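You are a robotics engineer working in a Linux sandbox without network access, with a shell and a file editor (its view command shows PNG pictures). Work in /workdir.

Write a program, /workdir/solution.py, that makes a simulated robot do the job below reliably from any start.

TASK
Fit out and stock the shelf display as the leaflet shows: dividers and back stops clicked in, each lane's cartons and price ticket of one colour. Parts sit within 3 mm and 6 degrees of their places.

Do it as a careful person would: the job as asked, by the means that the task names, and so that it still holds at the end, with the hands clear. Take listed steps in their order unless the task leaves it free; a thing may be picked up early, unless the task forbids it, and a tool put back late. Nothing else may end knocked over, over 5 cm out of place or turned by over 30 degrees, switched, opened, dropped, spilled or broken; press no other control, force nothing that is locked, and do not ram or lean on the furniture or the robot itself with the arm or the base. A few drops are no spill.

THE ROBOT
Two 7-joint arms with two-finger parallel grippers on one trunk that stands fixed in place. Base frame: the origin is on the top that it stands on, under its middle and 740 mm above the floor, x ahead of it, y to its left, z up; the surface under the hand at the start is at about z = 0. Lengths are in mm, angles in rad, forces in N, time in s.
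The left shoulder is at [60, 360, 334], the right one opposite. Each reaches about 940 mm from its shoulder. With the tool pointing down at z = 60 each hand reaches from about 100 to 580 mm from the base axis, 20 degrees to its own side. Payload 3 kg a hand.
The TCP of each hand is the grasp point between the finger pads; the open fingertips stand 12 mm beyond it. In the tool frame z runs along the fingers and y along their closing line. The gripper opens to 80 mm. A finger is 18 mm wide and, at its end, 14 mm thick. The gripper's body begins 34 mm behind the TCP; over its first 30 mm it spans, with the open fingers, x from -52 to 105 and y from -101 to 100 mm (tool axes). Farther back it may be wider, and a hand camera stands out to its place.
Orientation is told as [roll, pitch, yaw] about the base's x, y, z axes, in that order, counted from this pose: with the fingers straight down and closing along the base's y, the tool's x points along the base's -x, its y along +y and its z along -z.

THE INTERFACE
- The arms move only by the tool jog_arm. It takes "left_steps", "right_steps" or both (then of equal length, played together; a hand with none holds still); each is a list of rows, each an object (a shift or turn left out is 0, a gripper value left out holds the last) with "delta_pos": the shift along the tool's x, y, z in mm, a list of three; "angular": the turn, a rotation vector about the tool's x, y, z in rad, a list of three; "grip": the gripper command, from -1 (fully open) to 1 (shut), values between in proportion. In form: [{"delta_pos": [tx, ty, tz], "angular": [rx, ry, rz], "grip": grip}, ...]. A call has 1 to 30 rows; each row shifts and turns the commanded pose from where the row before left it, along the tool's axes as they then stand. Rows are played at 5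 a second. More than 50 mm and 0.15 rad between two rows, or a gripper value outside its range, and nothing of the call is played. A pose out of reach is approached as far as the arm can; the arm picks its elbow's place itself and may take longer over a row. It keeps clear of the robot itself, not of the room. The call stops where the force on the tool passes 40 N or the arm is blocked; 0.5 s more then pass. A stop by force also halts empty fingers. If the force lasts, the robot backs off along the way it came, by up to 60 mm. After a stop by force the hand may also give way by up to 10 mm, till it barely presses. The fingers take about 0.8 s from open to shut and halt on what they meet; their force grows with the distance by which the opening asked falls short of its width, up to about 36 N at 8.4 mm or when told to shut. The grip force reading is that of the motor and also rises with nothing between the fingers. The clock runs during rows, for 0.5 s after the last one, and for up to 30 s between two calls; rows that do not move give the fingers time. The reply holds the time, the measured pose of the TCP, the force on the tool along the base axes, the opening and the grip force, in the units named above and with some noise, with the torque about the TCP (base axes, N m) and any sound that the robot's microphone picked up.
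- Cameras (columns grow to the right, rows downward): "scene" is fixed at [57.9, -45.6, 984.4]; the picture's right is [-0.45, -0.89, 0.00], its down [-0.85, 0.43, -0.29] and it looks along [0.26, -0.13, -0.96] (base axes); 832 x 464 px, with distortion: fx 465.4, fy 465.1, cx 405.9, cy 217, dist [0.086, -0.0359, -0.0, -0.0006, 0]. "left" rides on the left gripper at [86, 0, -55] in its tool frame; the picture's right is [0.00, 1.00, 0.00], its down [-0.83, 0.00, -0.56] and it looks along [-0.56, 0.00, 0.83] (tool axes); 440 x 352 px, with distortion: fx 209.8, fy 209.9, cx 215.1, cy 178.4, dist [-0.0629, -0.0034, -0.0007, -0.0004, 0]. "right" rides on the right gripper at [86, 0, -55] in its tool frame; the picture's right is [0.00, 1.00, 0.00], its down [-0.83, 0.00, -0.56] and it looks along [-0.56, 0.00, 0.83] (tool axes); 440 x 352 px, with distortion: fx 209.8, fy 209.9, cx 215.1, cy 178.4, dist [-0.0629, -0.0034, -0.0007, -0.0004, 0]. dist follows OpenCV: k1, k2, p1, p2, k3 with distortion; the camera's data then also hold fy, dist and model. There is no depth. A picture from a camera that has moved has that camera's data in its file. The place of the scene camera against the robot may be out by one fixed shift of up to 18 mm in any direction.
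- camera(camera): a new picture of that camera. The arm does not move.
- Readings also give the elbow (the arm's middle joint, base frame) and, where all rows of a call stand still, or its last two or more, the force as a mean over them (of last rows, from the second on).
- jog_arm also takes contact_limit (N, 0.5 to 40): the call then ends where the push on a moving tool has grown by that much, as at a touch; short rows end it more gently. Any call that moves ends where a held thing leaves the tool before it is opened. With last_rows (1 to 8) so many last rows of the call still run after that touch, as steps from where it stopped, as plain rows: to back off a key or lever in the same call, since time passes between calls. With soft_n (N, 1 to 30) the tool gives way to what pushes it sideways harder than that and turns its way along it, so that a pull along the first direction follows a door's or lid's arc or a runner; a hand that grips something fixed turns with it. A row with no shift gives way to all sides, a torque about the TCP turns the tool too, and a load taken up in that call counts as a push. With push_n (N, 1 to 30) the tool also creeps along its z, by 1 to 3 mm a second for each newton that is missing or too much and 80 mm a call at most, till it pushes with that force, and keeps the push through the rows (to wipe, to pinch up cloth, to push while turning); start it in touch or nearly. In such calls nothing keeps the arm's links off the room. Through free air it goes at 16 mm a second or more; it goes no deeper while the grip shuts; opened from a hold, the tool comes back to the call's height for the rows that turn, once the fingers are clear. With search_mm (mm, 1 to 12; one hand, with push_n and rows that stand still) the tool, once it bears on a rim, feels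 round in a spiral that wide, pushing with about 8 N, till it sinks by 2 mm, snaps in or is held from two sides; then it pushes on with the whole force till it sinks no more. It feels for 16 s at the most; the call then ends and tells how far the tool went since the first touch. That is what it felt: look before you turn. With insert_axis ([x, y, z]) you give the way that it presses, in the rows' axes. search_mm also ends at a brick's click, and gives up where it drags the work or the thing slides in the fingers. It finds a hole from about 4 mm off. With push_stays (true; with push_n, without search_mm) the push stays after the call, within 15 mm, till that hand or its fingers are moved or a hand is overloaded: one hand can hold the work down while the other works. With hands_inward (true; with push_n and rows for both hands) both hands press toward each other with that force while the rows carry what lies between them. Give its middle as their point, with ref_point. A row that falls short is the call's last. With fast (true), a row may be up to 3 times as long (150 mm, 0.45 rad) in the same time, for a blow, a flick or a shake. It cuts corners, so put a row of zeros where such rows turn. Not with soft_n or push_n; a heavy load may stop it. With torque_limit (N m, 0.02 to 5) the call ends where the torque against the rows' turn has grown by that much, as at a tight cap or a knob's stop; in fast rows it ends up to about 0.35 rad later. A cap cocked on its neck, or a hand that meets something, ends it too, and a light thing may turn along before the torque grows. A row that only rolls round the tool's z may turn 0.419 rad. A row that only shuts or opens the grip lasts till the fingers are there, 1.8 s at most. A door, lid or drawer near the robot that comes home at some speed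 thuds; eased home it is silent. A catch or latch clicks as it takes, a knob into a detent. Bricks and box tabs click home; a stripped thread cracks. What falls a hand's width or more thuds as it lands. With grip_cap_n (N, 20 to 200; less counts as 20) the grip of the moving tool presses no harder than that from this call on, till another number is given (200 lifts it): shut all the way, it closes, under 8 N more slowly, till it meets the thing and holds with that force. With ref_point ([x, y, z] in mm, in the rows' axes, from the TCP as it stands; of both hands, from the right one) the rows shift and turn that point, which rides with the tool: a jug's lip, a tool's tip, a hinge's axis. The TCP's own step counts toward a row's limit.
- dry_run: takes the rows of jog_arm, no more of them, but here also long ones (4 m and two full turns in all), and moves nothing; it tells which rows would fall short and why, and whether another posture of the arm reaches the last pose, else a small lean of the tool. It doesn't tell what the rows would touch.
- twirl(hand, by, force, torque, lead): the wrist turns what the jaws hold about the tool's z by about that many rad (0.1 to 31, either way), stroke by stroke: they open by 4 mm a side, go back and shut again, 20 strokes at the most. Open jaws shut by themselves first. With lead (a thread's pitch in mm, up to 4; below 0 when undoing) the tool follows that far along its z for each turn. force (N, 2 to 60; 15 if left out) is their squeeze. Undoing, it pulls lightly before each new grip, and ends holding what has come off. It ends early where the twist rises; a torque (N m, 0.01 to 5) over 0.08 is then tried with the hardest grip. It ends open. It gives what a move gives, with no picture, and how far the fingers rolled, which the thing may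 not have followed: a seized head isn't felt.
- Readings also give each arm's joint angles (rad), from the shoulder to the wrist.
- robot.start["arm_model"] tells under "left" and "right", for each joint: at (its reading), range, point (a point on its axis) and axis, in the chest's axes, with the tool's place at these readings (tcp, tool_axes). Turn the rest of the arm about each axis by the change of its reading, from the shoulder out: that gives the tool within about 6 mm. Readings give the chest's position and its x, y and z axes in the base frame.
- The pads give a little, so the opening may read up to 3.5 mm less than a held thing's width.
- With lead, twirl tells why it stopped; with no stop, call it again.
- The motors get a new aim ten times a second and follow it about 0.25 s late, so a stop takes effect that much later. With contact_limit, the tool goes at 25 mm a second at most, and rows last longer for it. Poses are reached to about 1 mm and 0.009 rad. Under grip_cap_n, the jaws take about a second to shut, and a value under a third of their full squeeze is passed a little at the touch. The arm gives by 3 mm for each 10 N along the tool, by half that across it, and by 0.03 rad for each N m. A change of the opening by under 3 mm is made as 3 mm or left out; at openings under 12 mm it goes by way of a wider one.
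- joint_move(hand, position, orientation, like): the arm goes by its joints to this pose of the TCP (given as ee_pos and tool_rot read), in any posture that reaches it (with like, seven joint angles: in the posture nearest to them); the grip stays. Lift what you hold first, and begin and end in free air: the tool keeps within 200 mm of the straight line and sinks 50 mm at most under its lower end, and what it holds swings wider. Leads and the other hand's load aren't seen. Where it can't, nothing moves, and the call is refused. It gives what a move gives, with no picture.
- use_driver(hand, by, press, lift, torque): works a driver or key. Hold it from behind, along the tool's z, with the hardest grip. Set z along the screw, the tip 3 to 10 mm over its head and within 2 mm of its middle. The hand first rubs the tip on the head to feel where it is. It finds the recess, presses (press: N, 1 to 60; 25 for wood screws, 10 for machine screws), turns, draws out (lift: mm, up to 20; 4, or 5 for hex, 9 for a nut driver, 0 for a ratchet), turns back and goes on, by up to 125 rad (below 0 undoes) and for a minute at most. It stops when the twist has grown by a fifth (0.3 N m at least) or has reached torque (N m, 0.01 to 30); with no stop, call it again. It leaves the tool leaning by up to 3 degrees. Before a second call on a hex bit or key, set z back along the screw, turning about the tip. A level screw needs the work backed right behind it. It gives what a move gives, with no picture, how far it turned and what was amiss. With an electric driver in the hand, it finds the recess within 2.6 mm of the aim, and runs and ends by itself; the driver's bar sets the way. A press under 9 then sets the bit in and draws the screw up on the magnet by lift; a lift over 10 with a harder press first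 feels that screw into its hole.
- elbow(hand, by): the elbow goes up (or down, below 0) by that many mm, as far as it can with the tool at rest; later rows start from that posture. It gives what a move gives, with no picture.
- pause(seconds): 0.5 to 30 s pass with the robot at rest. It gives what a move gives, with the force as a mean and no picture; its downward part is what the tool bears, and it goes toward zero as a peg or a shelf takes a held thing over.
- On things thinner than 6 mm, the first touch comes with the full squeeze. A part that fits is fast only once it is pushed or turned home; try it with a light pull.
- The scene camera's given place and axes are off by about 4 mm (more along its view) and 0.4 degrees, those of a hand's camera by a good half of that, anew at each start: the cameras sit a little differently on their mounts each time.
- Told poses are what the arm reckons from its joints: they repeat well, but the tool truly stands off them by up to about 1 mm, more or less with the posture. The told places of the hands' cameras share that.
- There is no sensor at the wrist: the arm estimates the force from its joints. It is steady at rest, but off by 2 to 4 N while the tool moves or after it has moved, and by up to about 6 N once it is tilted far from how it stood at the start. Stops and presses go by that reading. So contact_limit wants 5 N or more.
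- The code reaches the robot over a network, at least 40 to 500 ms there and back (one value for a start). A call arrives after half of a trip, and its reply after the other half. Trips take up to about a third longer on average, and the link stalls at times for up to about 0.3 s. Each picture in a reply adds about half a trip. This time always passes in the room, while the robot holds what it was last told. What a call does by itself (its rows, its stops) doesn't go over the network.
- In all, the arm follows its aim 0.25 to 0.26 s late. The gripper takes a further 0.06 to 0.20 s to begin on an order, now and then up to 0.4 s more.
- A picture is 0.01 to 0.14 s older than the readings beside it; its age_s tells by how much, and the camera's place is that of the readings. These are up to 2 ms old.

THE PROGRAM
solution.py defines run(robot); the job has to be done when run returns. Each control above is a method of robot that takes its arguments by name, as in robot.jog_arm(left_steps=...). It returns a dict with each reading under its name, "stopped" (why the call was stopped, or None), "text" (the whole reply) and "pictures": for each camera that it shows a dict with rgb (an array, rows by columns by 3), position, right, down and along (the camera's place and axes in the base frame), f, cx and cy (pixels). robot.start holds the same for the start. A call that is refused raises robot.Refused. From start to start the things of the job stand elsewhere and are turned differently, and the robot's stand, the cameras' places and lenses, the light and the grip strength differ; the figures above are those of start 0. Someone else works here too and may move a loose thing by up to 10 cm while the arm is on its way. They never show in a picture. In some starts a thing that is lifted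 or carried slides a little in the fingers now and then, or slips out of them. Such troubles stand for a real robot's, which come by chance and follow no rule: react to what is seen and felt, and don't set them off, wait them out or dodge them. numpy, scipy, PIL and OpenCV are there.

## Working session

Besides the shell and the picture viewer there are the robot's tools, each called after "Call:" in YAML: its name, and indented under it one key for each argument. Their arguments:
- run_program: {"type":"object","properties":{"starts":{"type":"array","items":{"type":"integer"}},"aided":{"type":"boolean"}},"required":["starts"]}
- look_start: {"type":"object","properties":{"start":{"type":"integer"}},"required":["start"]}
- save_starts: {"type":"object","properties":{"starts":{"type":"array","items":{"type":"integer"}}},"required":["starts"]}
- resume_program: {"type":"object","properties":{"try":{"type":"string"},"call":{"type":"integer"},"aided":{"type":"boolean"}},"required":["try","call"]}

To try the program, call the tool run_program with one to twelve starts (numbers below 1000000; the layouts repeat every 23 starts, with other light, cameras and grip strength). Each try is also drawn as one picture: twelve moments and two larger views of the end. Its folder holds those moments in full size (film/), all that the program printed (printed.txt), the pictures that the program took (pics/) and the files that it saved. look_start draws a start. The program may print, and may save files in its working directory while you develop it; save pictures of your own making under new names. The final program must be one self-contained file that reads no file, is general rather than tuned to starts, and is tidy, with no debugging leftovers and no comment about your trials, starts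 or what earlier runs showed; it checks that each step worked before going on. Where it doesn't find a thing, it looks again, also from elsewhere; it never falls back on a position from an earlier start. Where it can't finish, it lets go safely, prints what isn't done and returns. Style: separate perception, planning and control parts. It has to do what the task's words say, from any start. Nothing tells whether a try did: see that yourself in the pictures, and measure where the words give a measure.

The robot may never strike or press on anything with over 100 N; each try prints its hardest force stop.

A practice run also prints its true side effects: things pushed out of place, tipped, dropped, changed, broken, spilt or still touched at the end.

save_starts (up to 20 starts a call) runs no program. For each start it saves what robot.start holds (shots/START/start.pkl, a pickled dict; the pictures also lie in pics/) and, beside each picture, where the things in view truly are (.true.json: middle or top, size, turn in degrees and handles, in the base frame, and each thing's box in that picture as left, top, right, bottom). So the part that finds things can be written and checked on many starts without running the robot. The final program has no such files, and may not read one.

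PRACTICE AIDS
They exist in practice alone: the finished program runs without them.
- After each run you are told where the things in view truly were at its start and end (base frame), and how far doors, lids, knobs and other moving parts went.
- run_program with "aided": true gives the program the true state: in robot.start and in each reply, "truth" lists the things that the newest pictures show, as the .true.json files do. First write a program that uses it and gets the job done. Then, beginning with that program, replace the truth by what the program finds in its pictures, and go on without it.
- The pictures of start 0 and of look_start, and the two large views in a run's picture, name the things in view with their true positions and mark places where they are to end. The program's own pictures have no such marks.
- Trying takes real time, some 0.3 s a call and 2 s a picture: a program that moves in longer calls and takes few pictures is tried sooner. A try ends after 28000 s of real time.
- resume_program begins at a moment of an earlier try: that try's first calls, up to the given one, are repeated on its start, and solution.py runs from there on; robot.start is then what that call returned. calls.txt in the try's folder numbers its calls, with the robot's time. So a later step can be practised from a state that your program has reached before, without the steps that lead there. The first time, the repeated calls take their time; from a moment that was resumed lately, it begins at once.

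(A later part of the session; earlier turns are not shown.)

Call:
run_program:
  starts: [12,35,58,81,41,4]
  aided: true

```text
start 12: the program ran to its end; ended at 479 s after 287 calls; force stops 0; side effects: none; picture: runs/040_start12/film.png
truly, at the start (base frame, mm): display base middle [368.0, -45.0, 14.0], turned 78.0 degrees; front fence middle [263.0, -227.0, 27.0], turned -90.0 degrees; price ticket middle [215.0, -302.0, 23.0], turned -90.0 degrees; descaler carton middle [149.0, -443.0, 40.0], turned -49.0 degrees; descaler carton middle [574.0, -279.0, 40.0], turned -77.0 degrees; front fence middle [263.0, -302.0, 27.0], turned -90.0 degrees; price ticket middle [215.0, -377.0, 23.0], turned -90.0 degrees; drain cleaner carton middle [152.0, -82.0, 40.0], turned 5.0 degrees; drain cleaner carton middle [380.0, -461.0, 40.0], turned 39.0 degrees; front fence middle [263.0, -377.0, 27.0], turned -90.0 degrees; price ticket middle [215.0, -227.0, 23.0], turned -90.0 degrees; cistern block carton middle [409.0, -370.0, 40.0], turned 101.0 degrees; cistern block carton middle [464.0, -219.0, 40.0], turned -36.0 degrees; display header middle [453.0, 219.0, 71.0], turned -100.0 degrees; lane divider middle [312.0, 314.0, 33.0], turned -100.0 degrees; lane divider middle [304.0, 269.0, 33.0], turned -100.0 degrees
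truly, at the end (base frame, mm): display base middle [368.0, -45.0, 14.0], turned 78.0 degrees; price ticket middle [215.0, -302.0, 23.0], turned -90.0 degrees; descaler carton middle [148.0, -444.0, 40.0], turned -24.0 degrees; descaler carton middle [573.0, -279.0, 40.0], turned -96.0 degrees; front fence middle [263.0, -302.0, 27.0], turned -90.0 degrees; price ticket middle [215.0, -377.0, 23.0], turned -90.0 degrees; drain cleaner carton middle [151.0, -81.0, 40.0], turned 25.0 degrees; drain cleaner carton middle [380.0, -461.0, 40.0], turned 19.0 degrees; front fence middle [263.0, -377.0, 27.0], turned -90.0 degrees; price ticket middle [215.0, -227.0, 23.0], turned -90.0 degrees; cistern block carton middle [406.0, -377.0, 40.0], turned 71.0 degrees; cistern block carton middle [466.0, -225.0, 40.0], turned -55.0 degrees; display header middle [453.0, 219.0, 71.0], turned -100.0 degrees; lane divider middle [312.0, 314.0, 33.0], turned -100.0 degrees; lane divider middle [304.0, 269.0, 33.0], turned -100.0 degrees; lane divider middle [296.0, 223.0, 33.0], turned -100.0 degrees
X 25 -45 55 0 1 g65f0(0,2,40 y-25 t0) g49f0(0,-1,40 y-23 t0) g46f0(1,-3,40 y-22 t0) g42f0(3,-3,40 y-16 t0) g39f6(7,3,40 y13 t1) g38f15(6,4,40 y13 t1) Sg38f19(7,3,40 y13 t0) Lg36f18(1,4,53 y7 t10) Og66f0(3,1,40 y-1 t0)
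X 20 -30 55 0 1 g63f0(0,-1,40 y19 t0) g46f0(-1,-0,40 y19 t0) g42f0(-1,1,40 y16 t0) g40f0(-1,-0,40 y7 t0) g36f0(-1,-0,40 y6 t0) Sg33f19(-0,-0,40 y0 t0) Lg33f19(-1,-0,54 y0 t0) Og63f0(-0,0,40 y0 t0)
X 20 -45 55 0 0 g63f0(-1,1,40 y-19 t0) Sg33f18(-0,-1,40 y0 t0) Lg33f18(-1,-1,54 y0 t0) Og63f0(-0,-1,40 y0 t0)
X 20 -30 55 8 1 g63f0(-9,0,40 y21 t0) g46f0(-9,0,40 y20 t0) g42f0(-10,-2,40 y16 t0) g39f1(-9,-1,40 y12 t0) g34f0(-10,0,40 y2 t0) Sg33f20(-10,0,40 y1 t0) Lg33f20(-10,0,54 y1 t0) Og63f0(-9,0,40 y0 t0)
X 20 -60 55 0 0 g63f0(-2,2,40 y20 t0) Sg33f18(1,1,40 y0 t0) Lg33f18(2,1,54 y0 t0) Og63f0(1,1,40 y0 t0)
X 20 -30 55 0 0 g63f0(-1,0,40 y-19 t0) Sg33f19(0,-0,40 y1 t0) Lg33f18(0,1,54 y1 t0) Og63f0(0,0,40 y1 t0)
X 20 -30 55 0 1 g63f0(0,-0,40 y-20 t0) g46f0(0,-0,40 y-19 t0) g43f0(0,-2,40 y-16 t0) g39f0(-1,0,40 y-9 t0) g36f0(-1,0,40 y-4 t0) Sg33f20(-3,0,40 y0 t0) Lg33f19(-2,1,53 y0 t0) Og63f0(-2,-0,40 y0 t0)
X 20 -30 55 8 1 g63f0(-8,0,40 y20 t0) g46f0(-9,-1,40 y19 t0) g42f0(-9,-2,40 y15 t0) g40f0(-10,-1,40 y11 t0) g34f0(-8,0,40 y1 t0) Sg33f19(-8,0,40 y0 t0) Lg33f20(-9,1,54 y0 t0) Og63f0(-8,0,40 y0 t0)
X 30 -45 55 0 0 g68f0(-1,1,40 y30 t0) Sg33f18(8,0,40 y-0 t0) Lg33f18(7,-0,54 y-0 t0) Og68f0(7,0,40 y-0 t0)
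X 20 -60 40 0 1 g63f0(-1,0,40 y19 t0) g46f0(-1,2,40 y19 t0) g43f0(-0,3,40 y18 t0) g39f0(2,3,40 y11 t0) g37f0(4,1,40 y0 t0) Sg33f19(4,1,40 y0 t0) Lg33f18(4,1,54 y0 t0) Og63f0(4,1,40 y0 t0)
real 639 cpu 103 sim 478 calls 286 setbacks 0 open 0 mem 269

start 35: the program ran to its end; ended at 418 s after 282 calls; force stops 1, the hardest at 62 N; side effects: none; picture: runs/040_start35/film.png
truly, at the start (base frame, mm): display base middle [368.0, -45.0, 14.0], turned 78.0 degrees; front fence middle [263.0, -227.0, 27.0], turned -90.0 degrees; price ticket middle [215.0, -302.0, 23.0], turned -90.0 degrees; descaler carton middle [574.0, -279.0, 40.0], turned -77.0 degrees; front fence middle [263.0, -302.0, 27.0], turned -90.0 degrees; price ticket middle [215.0, -377.0, 23.0], turned -90.0 degrees; drain cleaner carton middle [152.0, -82.0, 40.0], turned 5.0 degrees; drain cleaner carton middle [380.0, -461.0, 40.0], turned 39.0 degrees; front fence middle [263.0, -377.0, 27.0], turned -90.0 degrees; price ticket middle [215.0, -227.0, 23.0], turned -90.0 degrees; cistern block carton middle [409.0, -370.0, 40.0], turned 101.0 degrees; cistern block carton middle [464.0, -219.0, 40.0], turned -36.0 degrees; display header middle [453.0, 219.0, 71.0], turned -100.0 degrees; lane divider middle [312.0, 314.0, 33.0], turned -100.0 degrees; lane divider middle [304.0, 269.0, 33.0], turned -100.0 degrees; lane divider middle [296.0, 223.0, 33.0], turned -100.0 degrees
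truly, at the end (base frame, mm): display base middle [368.0, -45.0, 14.0], turned 78.0 degrees; front fence middle [263.0, -227.0, 27.0], turned -90.0 degrees; price ticket middle [215.0, -302.0, 23.0], turned -90.0 degrees; descaler carton middle [112.0, -458.0, 40.0], turned 41.0 degrees; descaler carton middle [574.0, -280.0, 40.0], turned -96.0 degrees; front fence middle [263.0, -302.0, 27.0], turned -90.0 degrees; price ticket middle [215.0, -377.0, 23.0], turned -90.0 degrees; drain cleaner carton middle [147.0, -84.0, 40.0], turned 25.0 degrees; drain cleaner carton middle [381.0, -462.0, 40.0], turned 18.0 degrees; front fence middle [263.0, -377.0, 27.0], turned -90.0 degrees; price ticket middle [215.0, -227.0, 23.0], turned -90.0 degrees; cistern block carton middle [408.0, -379.0, 40.0], turned 76.0 degrees; cistern block carton middle [468.0, -227.0, 40.0], turned -57.0 degrees; display header middle [453.0, 219.0, 71.0], turned -100.0 degrees; lane divider middle [312.0, 314.0, 33.0], turned -100.0 degrees; lane divider middle [304.0, 269.0, 33.0], turned -100.0 degrees
X 25 -45 55 0 1 g65f0(-0,0,40 y-25 t0) g49f0(0,-1,40 y-24 t0) g46f0(0,-3,40 y-22 t0) g42f0(3,-3,40 y-16 t0) g38f0(32,22,40 y66 t0) g35f0(32,22,40 y66 t0) Sg0f6(30,22,40 y71 t0) the fingers missed the blue carton
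X 20 -30 55 0 1 g63f0(-0,0,40 y19 t0) g47f0(0,0,40 y19 t0) g43f0(0,1,40 y17 t0) g39f0(-1,1,40 y10 t0) g36f0(-1,0,40 y5 t0) Sg34f17(-1,0,40 y0 t0) Lg34f18(-1,-0,54 y0 t1) Og63f0(-1,0,40 y0 t0)
X 20 -45 55 0 0 g63f0(1,1,40 y-19 t0) Sg34f17(6,0,40 y0 t0) Lg34f17(6,-0,54 y0 t1) Og64f0(6,1,40 y0 t0)
X 20 -30 55 8 1 g64f0(-8,-0,40 y21 t0) g46f0(-7,-1,40 y20 t0) g43f0(-8,-1,40 y17 t0) g40f0(-8,-0,40 y12 t0) g36f0(-10,-1,40 y5 t0) Sg34f18(-9,0,40 y-0 t0) Lg34f17(-9,-0,54 y-0 t0) Og64f0(-9,-0,40 y-0 t0)
X 20 -60 55 0 0 g64f0(-0,-0,40 y20 t0) Sg34f18(5,0,40 y-0 t0) Lg34f18(5,-0,54 y-0 t0) Og64f0(5,0,40 y-1 t0)
X 20 -30 55 0 0 g64f0(-0,-1,40 y-20 t0) Sg34f17(0,0,40 y-0 t0) Lg34f18(1,-0,54 y-0 t0) Og64f0(0,-0,40 y-0 t0)
X 20 -30 55 0 1 g63f0(0,1,40 y-21 t0) g46f1(1,-1,40 y-19 t0) g43f0(-0,-1,40 y-17 t0) g39f0(-1,-0,40 y-9 t0) g36f0(0,0,40 y-4 t0) Sg34f17(-0,0,40 y1 t0) Lg34f17(0,0,54 y1 t0) Og63f0(1,1,40 y1 t0)
X 20 -30 55 8 1 g64f0(-8,0,40 y20 t0) g48f0(-8,0,40 y19 t0) g42f0(-7,-1,40 y16 t0) g39f0(-8,-1,40 y11 t0) g36f0(-7,0,40 y3 t0) Sg34f17(-8,0,40 y-0 t0) Lg34f17(-8,-0,54 y0 t0) Og64f0(-8,-0,40 y-0 t0)
X 30 -45 55 0 0 g69f0(1,-0,40 y30 t0) Sg34f20(10,2,40 y5 t0) Lg34f20(10,2,54 y5 t0) Og68f0(10,2,40 y5 t0)
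X 20 -60 40 0 1 g64f0(-0,1,40 y20 t0) g45f0(-1,2,40 y18 t0) g42f0(0,2,40 y16 t0) g38f0(2,1,40 y10 t0) g36f0(3,1,40 y4 t0) Sg34f17(3,-1,40 y-1 t0) Lg34f18(3,-0,54 y-1 t0) Og64f0(3,-1,40 y-1 t0)
real 602 cpu 108 sim 418 calls 281 setbacks 1 open 0 mem 268

start 58: the program ran to its end; ended at 387 s after 247 calls; force stops 0; side effects: none; picture: runs/040_start58/film.png
truly, at the start (base frame, mm): display base middle [368.0, -45.0, 14.0], turned 78.0 degrees; front fence middle [263.0, -227.0, 27.0], turned -90.0 degrees; price ticket middle [215.0, -302.0, 23.0], turned -90.0 degrees; descaler carton middle [574.0, -279.0, 40.0], turned -77.0 degrees; front fence middle [263.0, -302.0, 27.0], turned -90.0 degrees; price ticket middle [215.0, -377.0, 23.0], turned -90.0 degrees; drain cleaner carton middle [152.0, -82.0, 40.0], turned 5.0 degrees; drain cleaner carton middle [380.0, -461.0, 40.0], turned 39.0 degrees; front fence middle [263.0, -377.0, 27.0], turned -90.0 degrees; price ticket middle [215.0, -227.0, 23.0], turned -90.0 degrees; cistern block carton middle [409.0, -370.0, 40.0], turned 101.0 degrees; cistern block carton middle [464.0, -219.0, 40.0], turned -36.0 degrees; display header middle [453.0, 219.0, 71.0], turned -100.0 degrees; lane divider middle [312.0, 314.0, 33.0], turned -100.0 degrees; lane divider middle [304.0, 269.0, 33.0], turned -100.0 degrees; lane divider middle [296.0, 223.0, 33.0], turned -100.0 degrees
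truly, at the end (base frame, mm): display base middle [368.0, -45.0, 14.0], turned 78.0 degrees; front fence middle [263.0, -227.0, 27.0], turned -90.0 degrees; price ticket middle [215.0, -302.0, 23.0], turned -90.0 degrees; descaler carton middle [149.0, -443.0, 40.0], turned -49.0 degrees; descaler carton middle [574.0, -279.0, 40.0], turned -96.0 degrees; front fence middle [263.0, -302.0, 27.0], turned -90.0 degrees; price ticket middle [215.0, -377.0, 23.0], turned -90.0 degrees; drain cleaner carton middle [149.0, -83.0, 40.0], turned 25.0 degrees; drain cleaner carton middle [381.0, -458.0, 40.0], turned 17.0 degrees; front fence middle [263.0, -377.0, 27.0], turned -90.0 degrees; price ticket middle [215.0, -227.0, 23.0], turned -90.0 degrees; cistern block carton middle [406.0, -378.0, 40.0], turned 71.0 degrees; cistern block carton middle [468.0, -225.0, 40.0], turned -56.0 degrees; display header middle [453.0, 219.0, 71.0], turned -100.0 degrees; lane divider middle [312.0, 314.0, 33.0], turned -100.0 degrees; lane divider middle [304.0, 269.0, 33.0], turned -100.0 degrees
X 20 -30 55 0 1 g64f0(-0,-0,40 y20 t0) g45f0(-1,0,40 y19 t0) g42f0(-2,1,40 y16 t0) g40f0(1,1,40 y10 t0) g36f0(1,1,40 y6 t0) Sg33f17(-0,-0,40 y1 t0) Lg33f17(-1,-0,54 y1 t0) Og63f0(-1,-0,40 y1 t0)
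X 20 -45 55 0 0 g63f0(-0,0,40 y-19 t0) Sg34f17(3,-0,40 y1 t0) Lg34f18(3,0,54 y1 t0) Og63f0(3,0,40 y1 t0)
X 20 -30 55 8 1 g63f0(-9,0,40 y21 t0) g48f0(-8,-0,40 y20 t0) g42f0(-8,-1,40 y16 t0) g40f0(-8,-1,40 y11 t0) g35f0(-10,-0,40 y1 t0) Sg34f17(-10,-0,40 y-0 t0) Lg34f17(-10,-0,54 y-0 t0) Og63f0(-10,-0,40 y-0 t0)
X 20 -60 55 0 0 g63f0(-0,-0,40 y20 t0) Sg33f17(4,0,40 y0 t0) Lg33f17(4,-0,53 y0 t1) Og63f0(4,-0,40 y0 t0)
X 20 -30 55 0 0 g63f0(0,1,40 y-20 t0) Sg34f18(-2,-0,40 y-0 t0) Lg34f18(-2,-0,54 y-0 t0) Og63f0(-1,0,40 y-0 t0)
X 20 -30 55 0 1 g63f0(-1,-1,40 y-20 t0) g46f0(-1,-1,40 y-19 t0) g43f0(-0,-2,40 y-17 t0) g39f0(-1,-1,40 y-9 t0) g36f0(-1,-1,40 y-4 t0) Sg34f17(-1,-1,40 y-0 t0) Lg34f17(-1,-1,54 y-0 t0) Og63f0(-1,-0,40 y-0 t0)
X 20 -30 55 8 1 g63f0(-7,1,40 y21 t0) g48f0(-7,0,40 y20 t0) g44f0(-7,-1,40 y18 t0) g40f0(-7,-0,40 y11 t0) g36f0(-7,-0,40 y4 t0) Sg34f18(-7,0,40 y0 t0) Lg34f17(-7,-0,54 y0 t0) Og63f0(-7,-0,40 y0 t0)
X 30 -45 55 0 0 g68f0(1,-0,40 y30 t0) Sg33f18(9,0,40 y-0 t0) Lg33f17(9,0,54 y-0 t0) Og68f0(9,-0,40 y-0 t0)
X 20 -60 40 0 1 g64f0(1,0,40 y20 t0) g46f0(1,1,40 y19 t0) g43f0(0,2,40 y17 t0) g39f0(3,1,40 y8 t0) g36f0(3,1,40 y4 t0) Sg33f18(4,0,40 y0 t0) Lg33f18(3,0,54 y0 t0) Og63f0(3,-0,40 y0 t0)
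real 580 cpu 106 sim 386 calls 246 setbacks 0 open 0 mem 270

start 81: the program ran to its end; ended at 471 s after 288 calls; force stops 0; side effects: none; picture: runs/040_start81/film.png
truly, at the start (base frame, mm): display base middle [368.0, -45.0, 14.0], turned 78.0 degrees; front fence middle [263.0, -227.0, 27.0], turned -90.0 degrees; price ticket middle [215.0, -302.0, 23.0], turned -90.0 degrees; descaler carton middle [574.0, -279.0, 40.0], turned -77.0 degrees; front fence middle [263.0, -302.0, 27.0], turned -90.0 degrees; price ticket middle [215.0, -377.0, 23.0], turned -90.0 degrees; drain cleaner carton middle [152.0, -82.0, 40.0], turned 5.0 degrees; drain cleaner carton middle [380.0, -461.0, 40.0], turned 39.0 degrees; front fence middle [263.0, -377.0, 27.0], turned -90.0 degrees; price ticket middle [215.0, -227.0, 23.0], turned -90.0 degrees; cistern block carton middle [409.0, -370.0, 40.0], turned 101.0 degrees; cistern block carton middle [464.0, -219.0, 40.0], turned -36.0 degrees; display header middle [453.0, 219.0, 71.0], turned -100.0 degrees; lane divider middle [312.0, 314.0, 33.0], turned -100.0 degrees; lane divider middle [304.0, 269.0, 33.0], turned -100.0 degrees; lane divider middle [296.0, 223.0, 33.0], turned -100.0 degrees
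truly, at the end (base frame, mm): display base middle [368.0, -45.0, 14.0], turned 78.0 degrees; front fence middle [263.0, -227.0, 27.0], turned -90.0 degrees; price ticket middle [215.0, -302.0, 23.0], turned -90.0 degrees; descaler carton middle [141.0, -449.0, 40.0], turned -3.0 degrees; descaler carton middle [573.0, -279.0, 40.0], turned -96.0 degrees; front fence middle [263.0, -302.0, 27.0], turned -90.0 degrees; price ticket middle [215.0, -377.0, 23.0], turned -90.0 degrees; drain cleaner carton middle [150.0, -82.0, 40.0], turned 25.0 degrees; drain cleaner carton middle [383.0, -461.0, 40.0], turned 19.0 degrees; front fence middle [263.0, -377.0, 27.0], turned -90.0 degrees; price ticket middle [215.0, -227.0, 23.0], turned -90.0 degrees; cistern block carton middle [407.0, -377.0, 40.0], turned 71.0 degrees; cistern block carton middle [468.0, -225.0, 40.0], turned -56.0 degrees; display header middle [453.0, 219.0, 71.0], turned -100.0 degrees; lane divider middle [312.0, 314.0, 33.0], turned -100.0 degrees; lane divider middle [304.0, 269.0, 33.0], turned -100.0 degrees
X 25 -45 55 0 1 g65f0(-0,0,40 y-26 t0) g49f0(1,-1,40 y-25 t0) g46f0(1,-2,40 y-21 t0) g42f0(4,-2,40 y-16 t0) g40f6(4,-2,40 y-15 t0) g40f17(9,5,41 y19 t0) Sg40f17(9,4,41 y19 t0) Lg40f21(3,5,52 y19 t13) Og66f0(8,2,40 y18 t0)
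X 20 -30 55 0 1 g63f0(0,-0,40 y19 t0) g46f0(-1,0,40 y18 t0) g43f0(-1,2,40 y17 t0) g39f0(-0,1,40 y9 t0) g36f0(-0,1,40 y5 t0) Sg33f20(-0,1,40 y0 t0) Lg33f20(-0,0,54 y0 t0) Og63f0(-0,1,40 y0 t0)
X 20 -45 55 0 0 g63f0(1,1,40 y-21 t0) Sg33f17(3,0,40 y-0 t0) Lg33f17(3,-0,54 y-0 t0) Og64f0(2,0,40 y-0 t0)
X 20 -30 55 8 1 g64f0(-8,-0,40 y20 t0) g48f0(-8,-0,40 y19 t0) g43f0(-7,-1,40 y16 t0) g39f1(-7,-0,40 y10 t0) g36f0(-7,-0,40 y4 t0) Sg33f16(-8,-0,40 y0 t0) Lg33f16(-8,-1,54 y0 t0) Og63f0(-7,-1,40 y0 t0)
X 20 -60 55 0 0 g63f0(-0,-0,40 y20 t0) Sg33f21(4,-1,40 y-1 t0) Lg33f21(4,-1,54 y-1 t0) Og63f0(5,-1,40 y-1 t0)
X 20 -30 55 0 0 g63f0(0,-0,40 y21 t0) Sg33f17(-1,-0,40 y-1 t0) Lg33f17(-1,0,53 y-1 t0) Og64f0(-1,-1,40 y-0 t0)
X 20 -30 55 0 1 g64f0(1,-0,40 y-21 t0) g45f0(1,-1,40 y-19 t0) g42f0(-0,-2,40 y-15 t0) g39f0(0,-0,40 y-10 t0) g36f0(1,-1,40 y-4 t1) Sg33f21(1,0,40 y1 t0) Lg33f21(0,0,55 y0 t0) Og63f0(1,0,40 y0 t0)
X 20 -30 55 8 1 g64f0(-8,-1,40 y-21 t0) g48f0(-8,0,40 y-20 t0) g43f0(-7,1,40 y-16 t0) g40f0(-9,0,40 y-11 t0) g36f0(-9,0,40 y-5 t0) Sg33f16(-10,-0,40 y-0 t0) Lg33f16(-10,-0,54 y-0 t0) Og64f0(-10,-0,40 y-0 t0)
X 30 -45 55 0 0 g68f0(1,-1,40 y30 t0) Sg33f21(8,-0,40 y0 t0) Lg33f21(9,-0,54 y0 t0) Og68f0(8,-0,40 y0 t0)
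X 20 -60 40 0 1 g64f0(0,-0,40 y20 t0) g48f0(0,1,40 y19 t0) g42f0(1,2,40 y16 t0) g39f0(3,2,40 y11 t0) g36f0(3,0,40 y4 t0) Sg33f20(3,-1,40 y-1 t0) Lg33f21(3,0,54 y0 t0) Og63f0(3,-0,40 y0 t0)
real 651 cpu 113 sim 471 calls 287 setbacks 0 open 0 mem 269

start 41: the program ran to its end; ended at 884 s after 362 calls; force stops 0; side effects: none; picture: runs/040_start41/film.png
truly, at the start (base frame, mm): display base middle [242.0, -75.0, 14.0], turned 90.0 degrees; front fence middle [254.0, -245.0, 27.0], turned -95.0 degrees; price ticket middle [200.0, -316.0, 23.0], turned -95.0 degrees; descaler carton middle [227.0, -540.0, 40.0], turned -77.0 degrees; descaler carton middle [402.0, -241.0, 40.0], turned -63.0 degrees; front fence middle [248.0, -320.0, 27.0], turned -95.0 degrees; price ticket middle [194.0, -390.0, 23.0], turned -95.0 degrees; drain cleaner carton middle [418.0, -104.0, 40.0], turned -109.0 degrees; drain cleaner carton middle [333.0, -523.0, 40.0], turned 14.0 degrees; front fence middle [242.0, -394.0, 27.0], turned -95.0 degrees; price ticket middle [206.0, -241.0, 23.0], turned -95.0 degrees; cistern block carton middle [401.0, -344.0, 40.0], turned 20.0 degrees; cistern block carton middle [467.0, -224.0, 40.0], turned -106.0 degrees; display header middle [454.0, 169.0, 71.0], turned -96.0 degrees; lane divider middle [308.0, 255.0, 33.0], turned -96.0 degrees; lane divider middle [303.0, 209.0, 33.0], turned -96.0 degrees
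truly, at the end (base frame, mm): display base middle [242.0, -75.0, 14.0], turned 90.0 degrees; front fence middle [254.0, -245.0, 27.0], turned -95.0 degrees; price ticket middle [200.0, -316.0, 23.0], turned -95.0 degrees; descaler carton middle [227.0, -540.0, 40.0], turned -77.0 degrees; descaler carton middle [402.0, -241.0, 40.0], turned -63.0 degrees; front fence middle [248.0, -320.0, 27.0], turned -95.0 degrees; price ticket middle [194.0, -390.0, 23.0], turned -95.0 degrees; drain cleaner carton middle [418.0, -104.0, 40.0], turned -109.0 degrees; drain cleaner carton middle [333.0, -523.0, 40.0], turned 14.0 degrees; front fence middle [242.0, -394.0, 27.0], turned -95.0 degrees; price ticket middle [206.0, -241.0, 23.0], turned -95.0 degrees; cistern block carton middle [401.0, -344.0, 40.0], turned 20.0 degrees; cistern block carton middle [467.0, -224.0, 40.0], turned -106.0 degrees; display header middle [213.0, 152.0, 16.0], turned -118.0 degrees; lane divider middle [241.0, -108.0, 32.0], turned 90.0 degrees; lane divider middle [241.0, -174.0, 32.0], turned 90.0 degrees
real 1192 cpu 273 sim 883 calls 362 setbacks 10 open 0 mem 294

start 4: the program ran to its end; ended at 519 s after 267 calls; force stops 0; side effects: none; picture: runs/040_start4/film.png
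truly, at the start (base frame, mm): display base middle [357.0, -345.0, 14.0], turned 13.0 degrees; front fence middle [193.0, -533.0, 27.0], turned -103.0 degrees; price ticket middle [129.0, -595.0, 23.0], turned -103.0 degrees; descaler carton middle [403.0, -752.0, 40.0], turned -125.0 degrees; descaler carton middle [538.0, -618.0, 40.0], turned -121.0 degrees; front fence middle [176.0, -606.0, 27.0], turned -103.0 degrees; price ticket middle [112.0, -668.0, 23.0], turned -103.0 degrees; drain cleaner carton middle [407.0, -516.0, 40.0], turned -83.0 degrees; drain cleaner carton middle [346.0, -673.0, 40.0], turned 77.0 degrees; front fence middle [159.0, -679.0, 27.0], turned -103.0 degrees; price ticket middle [146.0, -522.0, 23.0], turned -103.0 degrees; cistern block carton middle [413.0, -648.0, 40.0], turned -101.0 degrees; cistern block carton middle [495.0, -536.0, 40.0], turned -79.0 degrees; display header middle [446.0, -40.0, 71.0], turned -86.0 degrees; lane divider middle [286.0, 17.0, 33.0], turned -86.0 degrees; lane divider middle [290.0, -29.0, 33.0], turned -86.0 degrees
truly, at the end (base frame, mm): display base middle [357.0, -345.0, 14.0], turned 13.0 degrees; front fence middle [193.0, -533.0, 27.0], turned -103.0 degrees; price ticket middle [129.0, -595.0, 23.0], turned -103.0 degrees; descaler carton middle [403.0, -752.0, 40.0], turned -125.0 degrees; descaler carton middle [538.0, -618.0, 40.0], turned -121.0 degrees; front fence middle [176.0, -606.0, 27.0], turned -103.0 degrees; price ticket middle [112.0, -668.0, 23.0], turned -103.0 degrees; drain cleaner carton middle [407.0, -516.0, 40.0], turned -83.0 degrees; drain cleaner carton middle [346.0, -673.0, 40.0], turned 77.0 degrees; front fence middle [159.0, -679.0, 27.0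], turned -103.0 degrees; price ticket middle [146.0, -522.0, 23.0], turned -103.0 degrees; cistern block carton middle [413.0, -648.0, 40.0], turned -101.0 degrees; cistern block carton middle [495.0, -536.0, 40.0], turned -79.0 degrees; display header middle [338.0, -261.0, 70.0], turned 13.0 degrees; lane divider middle [325.0, -352.0, 32.0], turned 13.0 degrees; lane divider middle [261.0, -367.0, 32.0], turned 13.0 degrees
real 817 cpu 129 sim 518 calls 266 setbacks 2 open 0 mem 269
```

```bash
cd /workdir; cat > /tmp/t4.py <<'EOF'
exec(open('dev/load.py').read())
for s in (12,35,58,81):
    R=Run((40,s)) if 0 else None
R=Run((39,35)); W=R.place(576)
part=min([p for p in W.parts if p.kind is CARTON],key=lambda p:np.linalg.norm(p.middle()[:2]-(150,-442)))
part.pose=flat_pose(149,-443,np.radians(131))
S=Station(W,part,part.pose); sp=S.spaces['right']; wall=W.room()[2:3]
print('arm/palm-wall/palm-drum/palm-things/finger-drum')
for skew in (24,26,28,30,33):
  row=[]
  for lean in (45,50,55,60):
    th=np.radians(skew); l=np.radians(lean); d=15*np.sin(l)+9*np.cos(l)-(25*np.cos(th)-17*np.sin(th))+2.5
    best=(-99,0,0,0,0)
    for g in pinches(CARTON,Y,34,[54*Z-d*np.cross(Z,Y)],[-lean],skew=th):
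        tool=part.pose@g.tool; q=postures('right',tool); q=q[np.abs(q[:,2])<1.6]
        c=sp.clearance(q,True).max() if len(q) else -99
        best=max(best,(c,PALM.at(tool).gap(wall),PALM.at(tool).gap(FOOT_ROOM),PALM.at(tool).gap(W.things()),finger_boxes(g.span+5).at(tool).gap(FOOT_ROOM)))
    row.append('%d d%.0f '%(lean,d)+'%3.0f/%3.0f/%3.0f/%3.0f/%3.0f |'%best)
  print(skew,*row)
EOF
python3 /tmp/t4.py; grep -h "jog\|SETBACK" runs/040_start35/trace.txt | cut -c1-220; grep -h "robot's body" runs/*/trace.txt | cut -c1-150 | head -20; grep -h CWD runs/040_start12/trace.txt
```

```text
arm/palm-wall/palm-drum/palm-things/finger-drum
24 45 d4   9/  1/  0/  4/  2 | 50 d4   2/ -1/ 16/  4/  3 | 55 d4  -4/ -4/ 23/  3/  3 | 60 d4  -9/ -6/ 29/  4/  4 |
26 45 d4  15/  5/  8/  3/  0 | 50 d5   9/  3/ 14/  3/  1 | 55 d5   3/  0/ 21/  3/  1 | 60 d5  -1/ -1/ 27/  3/  2 |
28 45 d5  21/  9/  7/  3/ -2 | 50 d6  15/  7/ 13/  2/ -2 | 55 d6  10/  5/ 19/  2/ -1 | 60 d6   6/  3/ 26/  2/ -1 |
30 45 d6  27/ 13/  5/  2/ -4 | 50 d7  22/ 11/ 11/  1/ -4 | 55 d7  18/  9/ 18/  1/ -4 | 60 d7  14/  8/ 24/  1/ -3 |
33 45 d8  36/ 20/  4/  1/ -8 | 50 d8  32/ 18/  9/ -0/ -8 | 55 d8  28/ 16/ 15/ -0/ -7 | 60 d8  25/ 15/ 21/ -0/ -7 |
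  55  107.2 SETBACK the fingers missed the blue carton
 703 1213.8    jog [ 308.  -140.5  184.5] [-1.4  0.  -0.6] row 9 (right hand): the arm was blocked (arm near the robot's body); the commanded pose is 
 725 1256.2    jog [ 307.8 -139.3  183.9] [0.1 0.9 0.1] row 9 (right hand): the arm was blocked (arm near the robot's body); the commanded pose is now
 749 1299.7    jog [ 304.1 -141.   182.8] [ 0.5 -1.9 -0.1] row 10 (right hand): the arm was blocked (arm near the robot's body); the commanded pose is
 774 1342.9    jog [ 307.6 -138.6  185.3] [ 0.  -0.8  0.2] row 9 (right hand): the arm was blocked (arm near the robot's body); the commanded pose is 
 724 1294.3    ins [ 37.4 -25.4  84.4] [ 0.6 -1.5 -1. ]  row 2 (right hand): the arm was blocked (arm near the robot's body); the commanded pose is no
 725 1295.1    jog [ 231.3 -102.4  119.4] [ 1.2 -1.2 -0.6] row 1 (right hand): the arm was blocked (arm near the robot's body); the commanded pose is 
 733 1310.0    ins [ 40.1 -26.7  86.8] [ 1.9 -0.4  1.9]  row 4 (right hand): the arm was blocked (arm near the robot's body); the commanded pose is no
 734 1310.9    jog [232.7 -99.4 122.8] [ 0.8 -1.5  2.1] row 2 (right hand): the arm was blocked (arm near the robot's body); the commanded pose is now
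 744 1328.7    ins [ 27.3 -18.4  70.2] [ 2.7 -1.7  0.1]  row 4 (right hand): the arm was blocked (arm near the robot's body); the commanded pose is no
 745 1329.4    jog [ 224.5 -112.5  105.5] [ 2.7 -1.6  0.3] row 1 (right hand): the arm was blocked (arm near the robot's body); the commanded pose is 
 757 1352.3    ins [ 9.7 -5.8 45. ] [2.8 0.4 1.4]  row 4 (right hand): the arm was blocked (arm near the robot's body); the commanded pose is now the 
 758 1353.0    jog [ 210.5 -130.4   97.7] [2.7 0.4 1.4] row 1 (right hand): the arm was blocked (arm near the robot's body); the commanded pose is now
 919 1666.6    ins [ 35.  -23.4  80.6] [0.8 3.1 0.4]  row 2 (right hand): the arm was blocked (arm near the robot's body); the commanded pose is now t
 920 1667.3    jog [ 228.7 -105.2  116.6] [0.7 3.1 0.5] row 1 (right hand): the arm was blocked (arm near the robot's body); the commanded pose is now
 929 1683.1    ins [ 34.5 -22.2  78.1] [ 0.7  1.4 -0.1]  row 3 (right hand): the arm was blocked (arm near the robot's body); the commanded pose is no
 930 1684.0    jog [ 227.6 -105.9  115.4] [0.4 2.4 0. ] row 2 (right hand): the arm was blocked (arm near the robot's body); the commanded pose is now
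 939 1699.7    ins [ 33.5 -22.4  78.6] [ 2.2  1.7 -0.1]  row 3 (right hand): the arm was blocked (arm near the robot's body); the commanded pose is no
 940 1700.4    jog [ 227.9 -106.6  114.9] [ 2.2  1.7 -0.1] row 1 (right hand): the arm was blocked (arm near the robot's body); the commanded pose is 
 948 1715.0    ins [ 39.2 -27.   85. ] [-0.3  2.1 -0.3]  row 4 (right hand): the arm was blocked (arm near the robot's body); the commanded pose is no
 949 1715.9    jog [ 232.1 -101.   122.2] [-1.9  2.7 -0.6] row 2 (right hand): the arm was blocked (arm near the robot's body); the commanded pose is 
  24   42.7 CWD /workdir/runs/040_start12
```

```bash
cd /workdir; n=$(grep -n "CARRY header" runs/040_start41/trace.txt | head -1 | cut -d: -f1); tail -n +$n runs/040_start41/trace.txt | grep -v "locate5\|tray \|base \|take \|leave " | cut -c1-175 | head -90
```

```text
 229  583.4 CARRY header [454.4 170.5   8.  -96.6   0. ] -> [155.9 -73.4   7.   89.4   0. ] seat  cost 1.8
 234  596.6   locate3 header [454.5 170.1] [ 0.   0.2  0.   0.   0.  -0.1] m0.71 n79 t1.0 v1 | true [-0.7 -1.   0.5] dyaw 0 tilt 0/0
 234  596.6   locate3 header [454.5 170.1] [ 0.1  0.2  0.   0.   0.  -0.1] m0.77 n161 t1.0 v2 | true [-0.6 -1.   0.5] dyaw 0 tilt 0/0
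 239  604.8   shut 4.0 29.3 [-0.4 -0.2  2.4] 
 246  618.7   held [ 0.1  0.2  0.1  0.  -0.1 -0.1] [0.74, 0.65, 0.52, 0.73] | true [0.1 0.1 0.2] dyaw 0 tilt 0/0
 248  626.6   held [ 0.  0.  0.  0.  0. -0.] [0.76, 0.67, 0.44, 0.74] | true [ 0.5 -0.1 -0.1] dyaw 0 tilt 0/0
 251  631.3    ins [ 0.3 -0.  22.7] [ 0.4 -1.1  0. ]   
 252  634.1    ins [-0.3 -0.4 12. ] [-0.2 -1.3 -0.5]  row 9 (left hand): touch 
 253  637.1    ins [-0.9 -0.   9.6] [-0.1 -4.7  7.2] {'push_n': 8}  
 254  638.3    ins [-0.5 -0.2  9.6] [-1.  -5.4  7. ]   
 255  641.2    ins [-0.5  0.3  9.6] [ 0.2 -2.1  9.8] {'push_n': 10}  
 256  642.3    ins [-0.6 -0.5  9.7] [-0.4 -4.   9.3]   
 256  642.3 SETBACK the header did not go home
 258  648.3   RELEAVE [454.5 170.5   8.  -96.6   0. ] left c0.4 w4 o18.0 tip[  0.  -0. 106.] lean0 n2 h140 q[ 0.3 -0.3  0.2  2.5  0.1  0.9 -1.3]
 262  654.8   held [ 0.1 -0.   0.2 -0.  -7.5  0.1] [0.73, 0.68, 0.63, 0.74] | true [ 0.2 -0.5  0.8] dyaw -0 tilt 6/7
 262  654.8   rack [0. 0. 0. 0. 0. 0.] m0.74 n56
 262  654.8 SETBACK the header needs another way down
 262  654.8   RELEAVE [454.5 170.5   8.  -96.6   0. ] left c0.3 w4 o18.0 tip[ -1.  -0. 106.] lean7 n2 h140 q[ 0.3 -0.3  0.2  2.5 -0.1  1.  -1.2]
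 264  657.1   held [ 0.   0.1  0.1  0.  -0.  -0. ] [0.78, 0.75, 0.64, 0.79] | true [-0.2  0.2  0.7] dyaw 0 tilt 1/0
 264  657.1   rack [0. 0. 0. 0. 0. 0.] m0.79 n56
 266  664.9   held [-0. -0. -0. -0.  0. -0.] [0.75, 0.65, 0.47, 0.74] | true [ 0.3 -0.5  1. ] dyaw 0 tilt 1/0
 266  664.9   rack [0. 0. 0. 0. 0. 0.] m0.74 n56
 269  669.1    ins [-0.1  0.1  9.3] [-0.1 -0.1  0.6]   
 270  671.6    ins [-0.4  0.2  0.6] [-0.6 -0.1 -0.9]  row 8 (left hand): touch 
 274  675.7   review header [454.5 170.5] [-0.   0.1  0.   0.   0.   0. ] m0.75 n68 t1.0 v1 | true [-0.6  0.6  0.5] dyaw -0 tilt 0/0
 283  696.7   UPDATE 3 [454. 170.   8.]
 283  696.7   rack [-0.9 -0.2  0.   0.   0.  -0. ] m0.70 n490
 283  696.7 CARRY header [454.4 171.7   8.  -96.6   0. ] -> [155.6 -73.7   7.   89.6   0. ] seat  cost 2.3
 293  724.0   locate3 header [453.4 173.4] [ 0.8  0.4  0.   0.   0.  -0.1] m0.77 n73 t1.0 v1 | true [ 0.4 -1.6  0.5] dyaw -1 tilt 0/0
 293  724.0   locate3 header [453.4 173.4] [-0.2  0.3  0.   0.   0.  -0.1] m0.84 n157 t1.0 v2 | true [ 0.4 -2.6  0.5] dyaw -1 tilt 0/0
 298  731.9   shut 4.0 28.9 [-0.5  0.6  2.4] 
 308  751.2   held [0.  0.1 0.  0.  0.  0. ] [0.85, 0.8, 0.67, 0.82] | true [ 0.3  0.9 -0.4] dyaw 0 tilt 0/0
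 310  759.3   held [ 0.  0.  0.  0. -0. -0.] [0.81, 0.75, 0.61, 0.83] | true [0.6 1.1 0.6] dyaw 0 tilt 0/0
 313  764.2    ins [ 0.6  0.2 22.4] [ 1.7  1.  -0.4]   
 314  766.6    ins [ 0.9 -0.3 15. ] [-0.3  1.2 -1. ]  row 7 (right hand): touch 
 315  769.6    ins [ 0.4 -0.2 11.8] [-0.4 -2.5  7. ] {'push_n': 8}  
 316  770.7    ins [ 0.5 -0.3 11.7] [ 0.2 -3.8  7.8]   
 317  773.7    ins [ 0.  -0.4  9.7] [ 0.4 -3.3  6.8] {'push_n': 10}  
 318  774.9    ins [0.1 0.2 9.8] [ 2.6 -3.   6.6]   
 318  774.9 SETBACK the header did not go home
 320  780.7   RELEAVE [454.3 171.4   8.  -96.6   0. ] right c0.8 w4 o18.0 tip[  0.  -0. 106.] lean15 n2 h140 q[-0.2  0.7  1.3  1.9 -0.8  0.9 -3.2]
 324  788.5 SETBACK the right arm was stopped (right hand): the held thing left the tool; the commanded pose is now the measured one
 324  788.5 SETBACK the header slipped out of the fingers
 324  788.5 LOOK AGAIN [289.  93. 277.] ['header']
 336  813.0   UPDATE 3 [289.  93. 277.]
 336  813.0   rack [0. 0. 0. 0. 0. 0.] m0.70 n3677
 336  813.0   CHANGED header [158.9 182.5   7.4  61.5  82. ]  | true [-0.  -0.5 -0.1] dyaw 0 tilt 98/82
 336  813.0 SEARCH []
 352  859.4   UPDATE 3 [213. 153.  16.]
 352  859.4   rack [0. 0. 0. 0. 0. 0.] m0.74 n2098
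 352  859.4   review header [158.9 182.5] [-0.1  0.2 -1.8  0.4  0.1  0. ] m0.62 n432 t0.8 v3 | true [ 1.5 -1.4  0.4] dyaw 0 tilt 98/82
 352  859.4 LOOK AGAIN [241. -73.   0.] []
 362  883.1   UPDATE 3 [241. -73.   0.]
 362  883.1   rack [0. 0. 0. 0. 0. 0.] m0.77 n4657
```

```bash
cd /workdir; for r in 021 022 025 028 031 032 038 039 040; do cat runs/${r}_*/trace.txt; done > /tmp/all.txt; grep -o "SETBACK the .* slipped out" /tmp/all.txt | sed 's/\(blue\|green\|orange\) //' | sort | uniq -c; grep -o "CARRY [a-z' ]*" /tmp/all.txt | sed 's/\(blue\|green\|orange\) //' | sort | uniq -c; grep -c "slipped out" runs/0{25,28,32,38,39}_*/trace.txt | sed 's/runs.//;s/.trace.txt//;s/start//' | tr '\n' ' '; grep -l "header slipped" runs/*/trace.txt; grep -n "62\.\|force stop" runs/040_start35/calls.txt | head -5; python3 - <<'EOF'
import pickle,numpy as np
for n,k,a,r in pickle.load(open('/workdir/runs/040_start35/log.pkl','rb')):
    if r['stopped'] and 'changed by' not in r['stopped']: print(n,k,r['stopped'][:150],r['right_force'],r['right_finger_gap'])
EOF
```

```text
     21 SETBACK the back stop slipped out
     41 SETBACK the carton slipped out
     12 SETBACK the divider slipped out
     18 SETBACK the fence slipped out
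      3 SETBACK the header slipped out
     15 SETBACK the ticket slipped out
    296 CARRY back stop 
    551 CARRY carton 
    355 CARRY divider 
    253 CARRY fence 
     14 CARRY front slots 
     70 CARRY header 
      6 CARRY header's slot 
     15 CARRY stop's seat 
    344 CARRY ticket 
     12 CARRY tray's clip 
025_11:0 025_12:3 025_15:1 025_17:0 025_18:0 025_19:0 025_20:0 025_22:0 025_6:0 025_7:0 025_8:2 025_9:0 028_0:3 028_1:5 028_10:3 028_13:6 028_14:6 028_16:7 028_2:7 028_3:6 028_4:5 028_5:6 032_12:0 032_14:1 032_15:3 032_16:0 032_19:0 032_20:0 032_21:3 032_5:5 032_7:0 032_8:2 038_23:3 038_24:0 038_25:0 038_26:2 038_29:2 038_32:1 038_34:1 038_36:0 038_40:0 038_45:0 039_27:0 039_28:0 039_30:3 039_31:2 039_33:0 039_35:0 039_37:0 039_38:4 039_39:0 039_41:1 runs/022_start2/trace.txt
runs/038_start26/trace.txt
runs/040_start41/trace.txt
49 jog_arm stopped in row 1 (right hand): the force on the tool passed its limit at 62 N (the readings are from after the stop); the commanded pose is now the me [0.8, 1.5, 0.3] 38.2
```

```bash
cd /workdir; grep -l dry_run dev/*.py; head -c 1800 dev/dry.py; echo ------; head -c 1500 dev/p23.py; echo -----; head -c 1500 dev/p29.py; ls runs | tr '\n' ' ' | grep -o "0\(1[6-9]\|20\|23\|29\|33\)_[a-z0-9]*" | tr '\n' ' '
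```

```text
dev/expA.py
dev/hook.py
dev/p16.py
dev/p19.py
dev/p29.py
# control flow on the kinematic mock, perception stubbed
exec(open('/workdir/dev/load.py').read()); exec(open('/workdir/dev/mock.py').read())
n=int(sys.argv[1]); m=Mock(n if n in(0,1,2) else 0); job=Job(m); job.place.__dict__.update(layout(n).__dict__)
Watch.locate=lambda s,p,*a,**k:Sighting(p.pose,1.,100,1.); Watch.locate_base=lambda s,*a:s.place.base
Watch.locate_held=lambda s,p,h,v:h; Watch.locate_offered=lambda s,p,w,*a:w; Watch.update=Watch.surprises=lambda s,*a:[]
Handler._is_gripping=lambda *a:True
_c=Handler.carry
def c(s,carry): t=m.t; _c(s,carry); print(carry.source.part.name,carry.take.hand,'H' if carry.handover else '',round(m.t-t),end='; ',flush=True)
Handler.carry=c
for h in HANDS: job.arms.rise(h,320)
t=time.time(); job.assemble(); print('\ncpu',time.time()-t,'sim',m.t,'calls',m.calls)
------

def pushpose(W):
    best=None; sp=Space('right',W.room()+W.things(fine=False),PARKED)
    for (x,y,dx,dy) in [(s*126,y,-s,0) for s in(-1,1) for y in(-40,-10,20)]+[(x,106,0,-1) for x in(-38,38,0)]:
      d=W.tray[:3,:3]@np.array([dx,dy,0.])
      for k in range(2):
       for lean in (0,.3,.5):
        T=W.tray@pose((x,y,2),rot_of(lean*np.cross([dx,dy,0],Z))@rot_z(np.arctan2(dy,dx)+k*np.pi)@TOOL_DOWN)@pose(-12*Z); T=shifted(T,(1.5-finger_boxes(0).at(T).corners()[...,2].min())*Z)
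        if hand_boxes(0).at(T).gap(W.things()+FOOT_ROOM)<1.5 or PALM.at(shifted(T,15*d)).gap(W.things()+FOOT_ROOM)<2: continue
        j,c=sp.rated_postures([T,shifted(T,80*Z),shifted(T,170*Z)],near_work=True)
        if len(j) and (best is None or c[0]<best[0]): best=(c[0],j[0],T,d)
    return best
def run(robot):
    job=Job(robot); job.survey(); W,rig,arms=job.place,job.rig,job.arms
    _,j,T,d=pushpose(W); rig.set_fingers('right',0); arms.park('left'); arms.go('right',j)
    _print(rig.jog('right',T,step=5,contact_limit=10),rig.tool('right')[:3,3])
    _print(rig.jog('right',shifted(T,20*d),step=1,contact_limit=32),rig.tool('right')[:3,3],rig.force('right'),rig.reply['stopped'])
    rig.jog('right',T,shifted(T,170*Z)); rig.set_fingers('right',80)
    v=arms.look_round(W.tray[:3,3],290,(0.0,2.1)); f=fit(*holder_model(TRAY),W.tray,v,(12,12,.08)); _print('tray moved',_D(inverse(W.tray)@f.pose),f.match)
-----

def run(robot):
    job=Job(robot); job.survey()
    rig=job.rig
    for h in HANDS: job.arms.rise(h,330)
    job.arms.park('right')
    out={}
    for yaw in (-np.pi/2,0.0):
        T=pose((200,40,260),rot_z(yaw)@TOOL_DOWN)
        q,c=job.arms.space('left').rated_postures([T,shifted(T,(-40,0,-130))],near_work=True)
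        job.arms.go('left',q[-1] if False else job.arms.space('left').rated_postures([T])[0][0])
        for x,y in ([(x,y) for x in (115,140,160,175,185,195) for y in (0,40,55,65,75,85)] if yaw else [(x,y) for x in (70,90,100,110,120) for y in (0,120,140,155)]):
            here=rig.aim['left']; top=pose((x,y,130),here[:3,:3])
            tools=[here,pose((x,y,260),here[:3,:3])]+[shifted(top,-4*k*Z) for k in range(29)]
            r=robot.dry_run(left_steps=rows_along(tools)); out[yaw,x,y]=r['text']
    _pk.dump(out,open('dry.pkl','wb'))
016_start0 017_start0 018_start0 019_start0 020_start11 020_start13 020_start14 020_start16 020_start18 020_start19 020_start21 020_start22 020_start6 023_start22 023_start9 029_start4 033_start19 
```

```bash
cd /workdir; head -c 1600 dev/p19.py; cat runs/019_start0/printed.txt | cut -c1-260 | head -40
```

```text
import re,pickle
def run(robot):
    rig=Rig(robot); place=Workplace(); arms=Arms(rig,place); out=[]
    K={k.name:k for k in (DIVIDER,STOP,FENCE,CARTON,TICKET,HEADER)}
    place.__dict__.update(SAVED); place.parts=[Part(K[k],c,T) for k,c,T in SAVED['parts']]
    for h in HANDS: arms.rise(h,TALLEST+50)
    def dry(tag,hand,*Ts):
        r=robot.dry_run(**{hand+'_steps':rows_along([rig.aim[hand],*Ts])})
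        out.append((tag,hand,[rig.aim[hand],*Ts],{h:rig.joints(h) for h in HANDS},{h:rig.opening(h) for h in HANDS},r['text']))
    def to(h,T,other=None):
        sp=arms.space(h,True); q,c=sp.rated_postures([T])
        if not len(q): print('no',h,T[:3,3]); return False
        arms.go(sp,q[0]); return True
    # leaflet close-up
    TAG[0]='leaflet'; arms.park('right')
    c=apply(place.leaflet@LEAFLET_SHEET,(101,47,0)); n=(place.leaflet@LEAFLET_SHEET)[:3,2]; head=np.arctan2(-n[1],-n[0])
    for d in (200,230):
        for tilt in (.75,.6,.45):
            cam=camera_pose(c+d*(rot_z(head)@rot_y(-tilt)@Z),head,tilt); T=cam@inverse(rig.mount['left'])
            sp=arms.space('left'); q,cost=sp.rated_postures([T],margin=15)
            if len(q): arms.go(sp,q[0]); rig.look('left'); break
        if len(q): break
    arms.rise('left',260)
    # foot
    for yaw in (180,0,90,135):
        R=rot_z(np.radians(yaw))@TOOL_DOWN
        if not to('left',pose((330,-230,200),R)): continue
        for az in (0,25,50,80):
            for z in (15,35,70,110):
                u=rot_z(np.radians(az))@X; R2=rot_z(np.radians(az))@R; c=np.array([60,-360,z])
                dry(('foot',yaw,azreal 120 cpu 1 sim 201 calls 206 pics 3
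```

```bash
cd /workdir; cat > /tmp/e4.py <<'EOF'
exec(open('dev/sub.py').read())
sub('k_handler.py', '''        self.arms.check_hold()
        if clicks:
''', '''        for side in (-1, 1) if hold.part.kind is HEADER and station.seat and is_in else ():
            if height() > 5:  # it has caught on one end of its slot and hangs askew, till it is slid off that end
                for shift in (side * HEADER_SHUNT, 0):
                    self.rig.press(hand, TOUCH, shifted(goal, shift * station.where[:3, 0] + height() * Z), rest=5)
        self.arms.check_hold()
        if clicks:
''', '''LONGEST_SLIDE = 24.0''', '''HEADER_SHUNT = 17.0
LONGEST_SLIDE = 24.0''')
sub('h_rig.py', '''    def press(self, hand, force, *tools, **feeling):
        """Pushes straight down, on the spot or along a way; tells whether feeling round has found a hole."""
        down = (-self.aim[hand][2, :3]).tolist()
        self.jog(hand, *tools, step=3, rest=0 if tools else 10, push_n=force, insert_axis=down, **feeling)
''', '''    def press(self, hand, force, *tools, rest=10, **feeling):
        """Pushes straight down, on the spot or along a way; tells whether feeling round has found a hole."""
        down = (-self.aim[hand][2, :3]).tolist()
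        self.jog(hand, *tools, step=3, rest=rest, push_n=force, insert_axis=down, **feeling)
''')
sub('k_handler.py','self.rig.press(hand, TOUCH, shifted(bearing, shift))','self.rig.press(hand, TOUCH, shifted(bearing, shift), rest=0)')
s=open('dev/p40.py').read()
s=s.replace('job.fill(STEPS[0]); ','').replace("e=(3.5 if place.base[0,3]%2>1 else -3.5)","e=(3.5 if _N%2 else -3.5)").replace('import os as _os','import os as _os\n_N=int(_os.getcwd().split("start")[-1])')
s=s.replace("first=[(30,-60,50,0,1),(25,-45,55,0,1),(30,-45,55,0,1)][seed%3]","VAR=[(27,-45,56,7,0),(30,-50,57,8,0),(30,-60,57,8,0)]; first=VAR[_N//23%3]")
s=s.replace("(rng.choice([20,30]),rng.choice([-30,-45,-60]),rng.choice([40,55]),rng.choice([0,0,8]),rng.choice([0,1]))) for p in others*3]","(VAR+[(30,-30,56,8,0),(30,-15,56,8,0),(30,-45,56,8,0)])[(k+_N)%6]) for k,p in enumerate(others*2)]")
s=s.replace("    seed=int(","    global FOOT_ROOM\n    FOOT_ROOM=TRUNK+FOOT_ROOM[len(TRUNK):].grown((-9,-2,0))\n    seed=int(")
s=s.replace("if not A: continue","if not A: _print('none',skew,lean); continue")
open('dev/p41.py','w').write(s)
EOF
python3 /tmp/e4.py; dev/build.sh dev/p41.py; cat > /tmp/t6.py <<'EOF'
exec(open('dev/load.py').read())
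ims=[]
for run,a,b in (((40,41),325,352),):
    R=Run(run)
    for c in R.calls(a,b)[:6]: ims.append(draw(R.view(c),sc=1,text=c))
for run in ((38,26),(22,2)):
    R=Run(run); n=[int(l.split()[0]) for l in R.trace if 'header slipped' in l][0]
    for c in R.calls(n,n+40)[:3]: ims.append(draw(R.view(c),sc=1,text=c))
save(ims,3)
EOF
python3 /tmp/t6.py
```

```text
built
```

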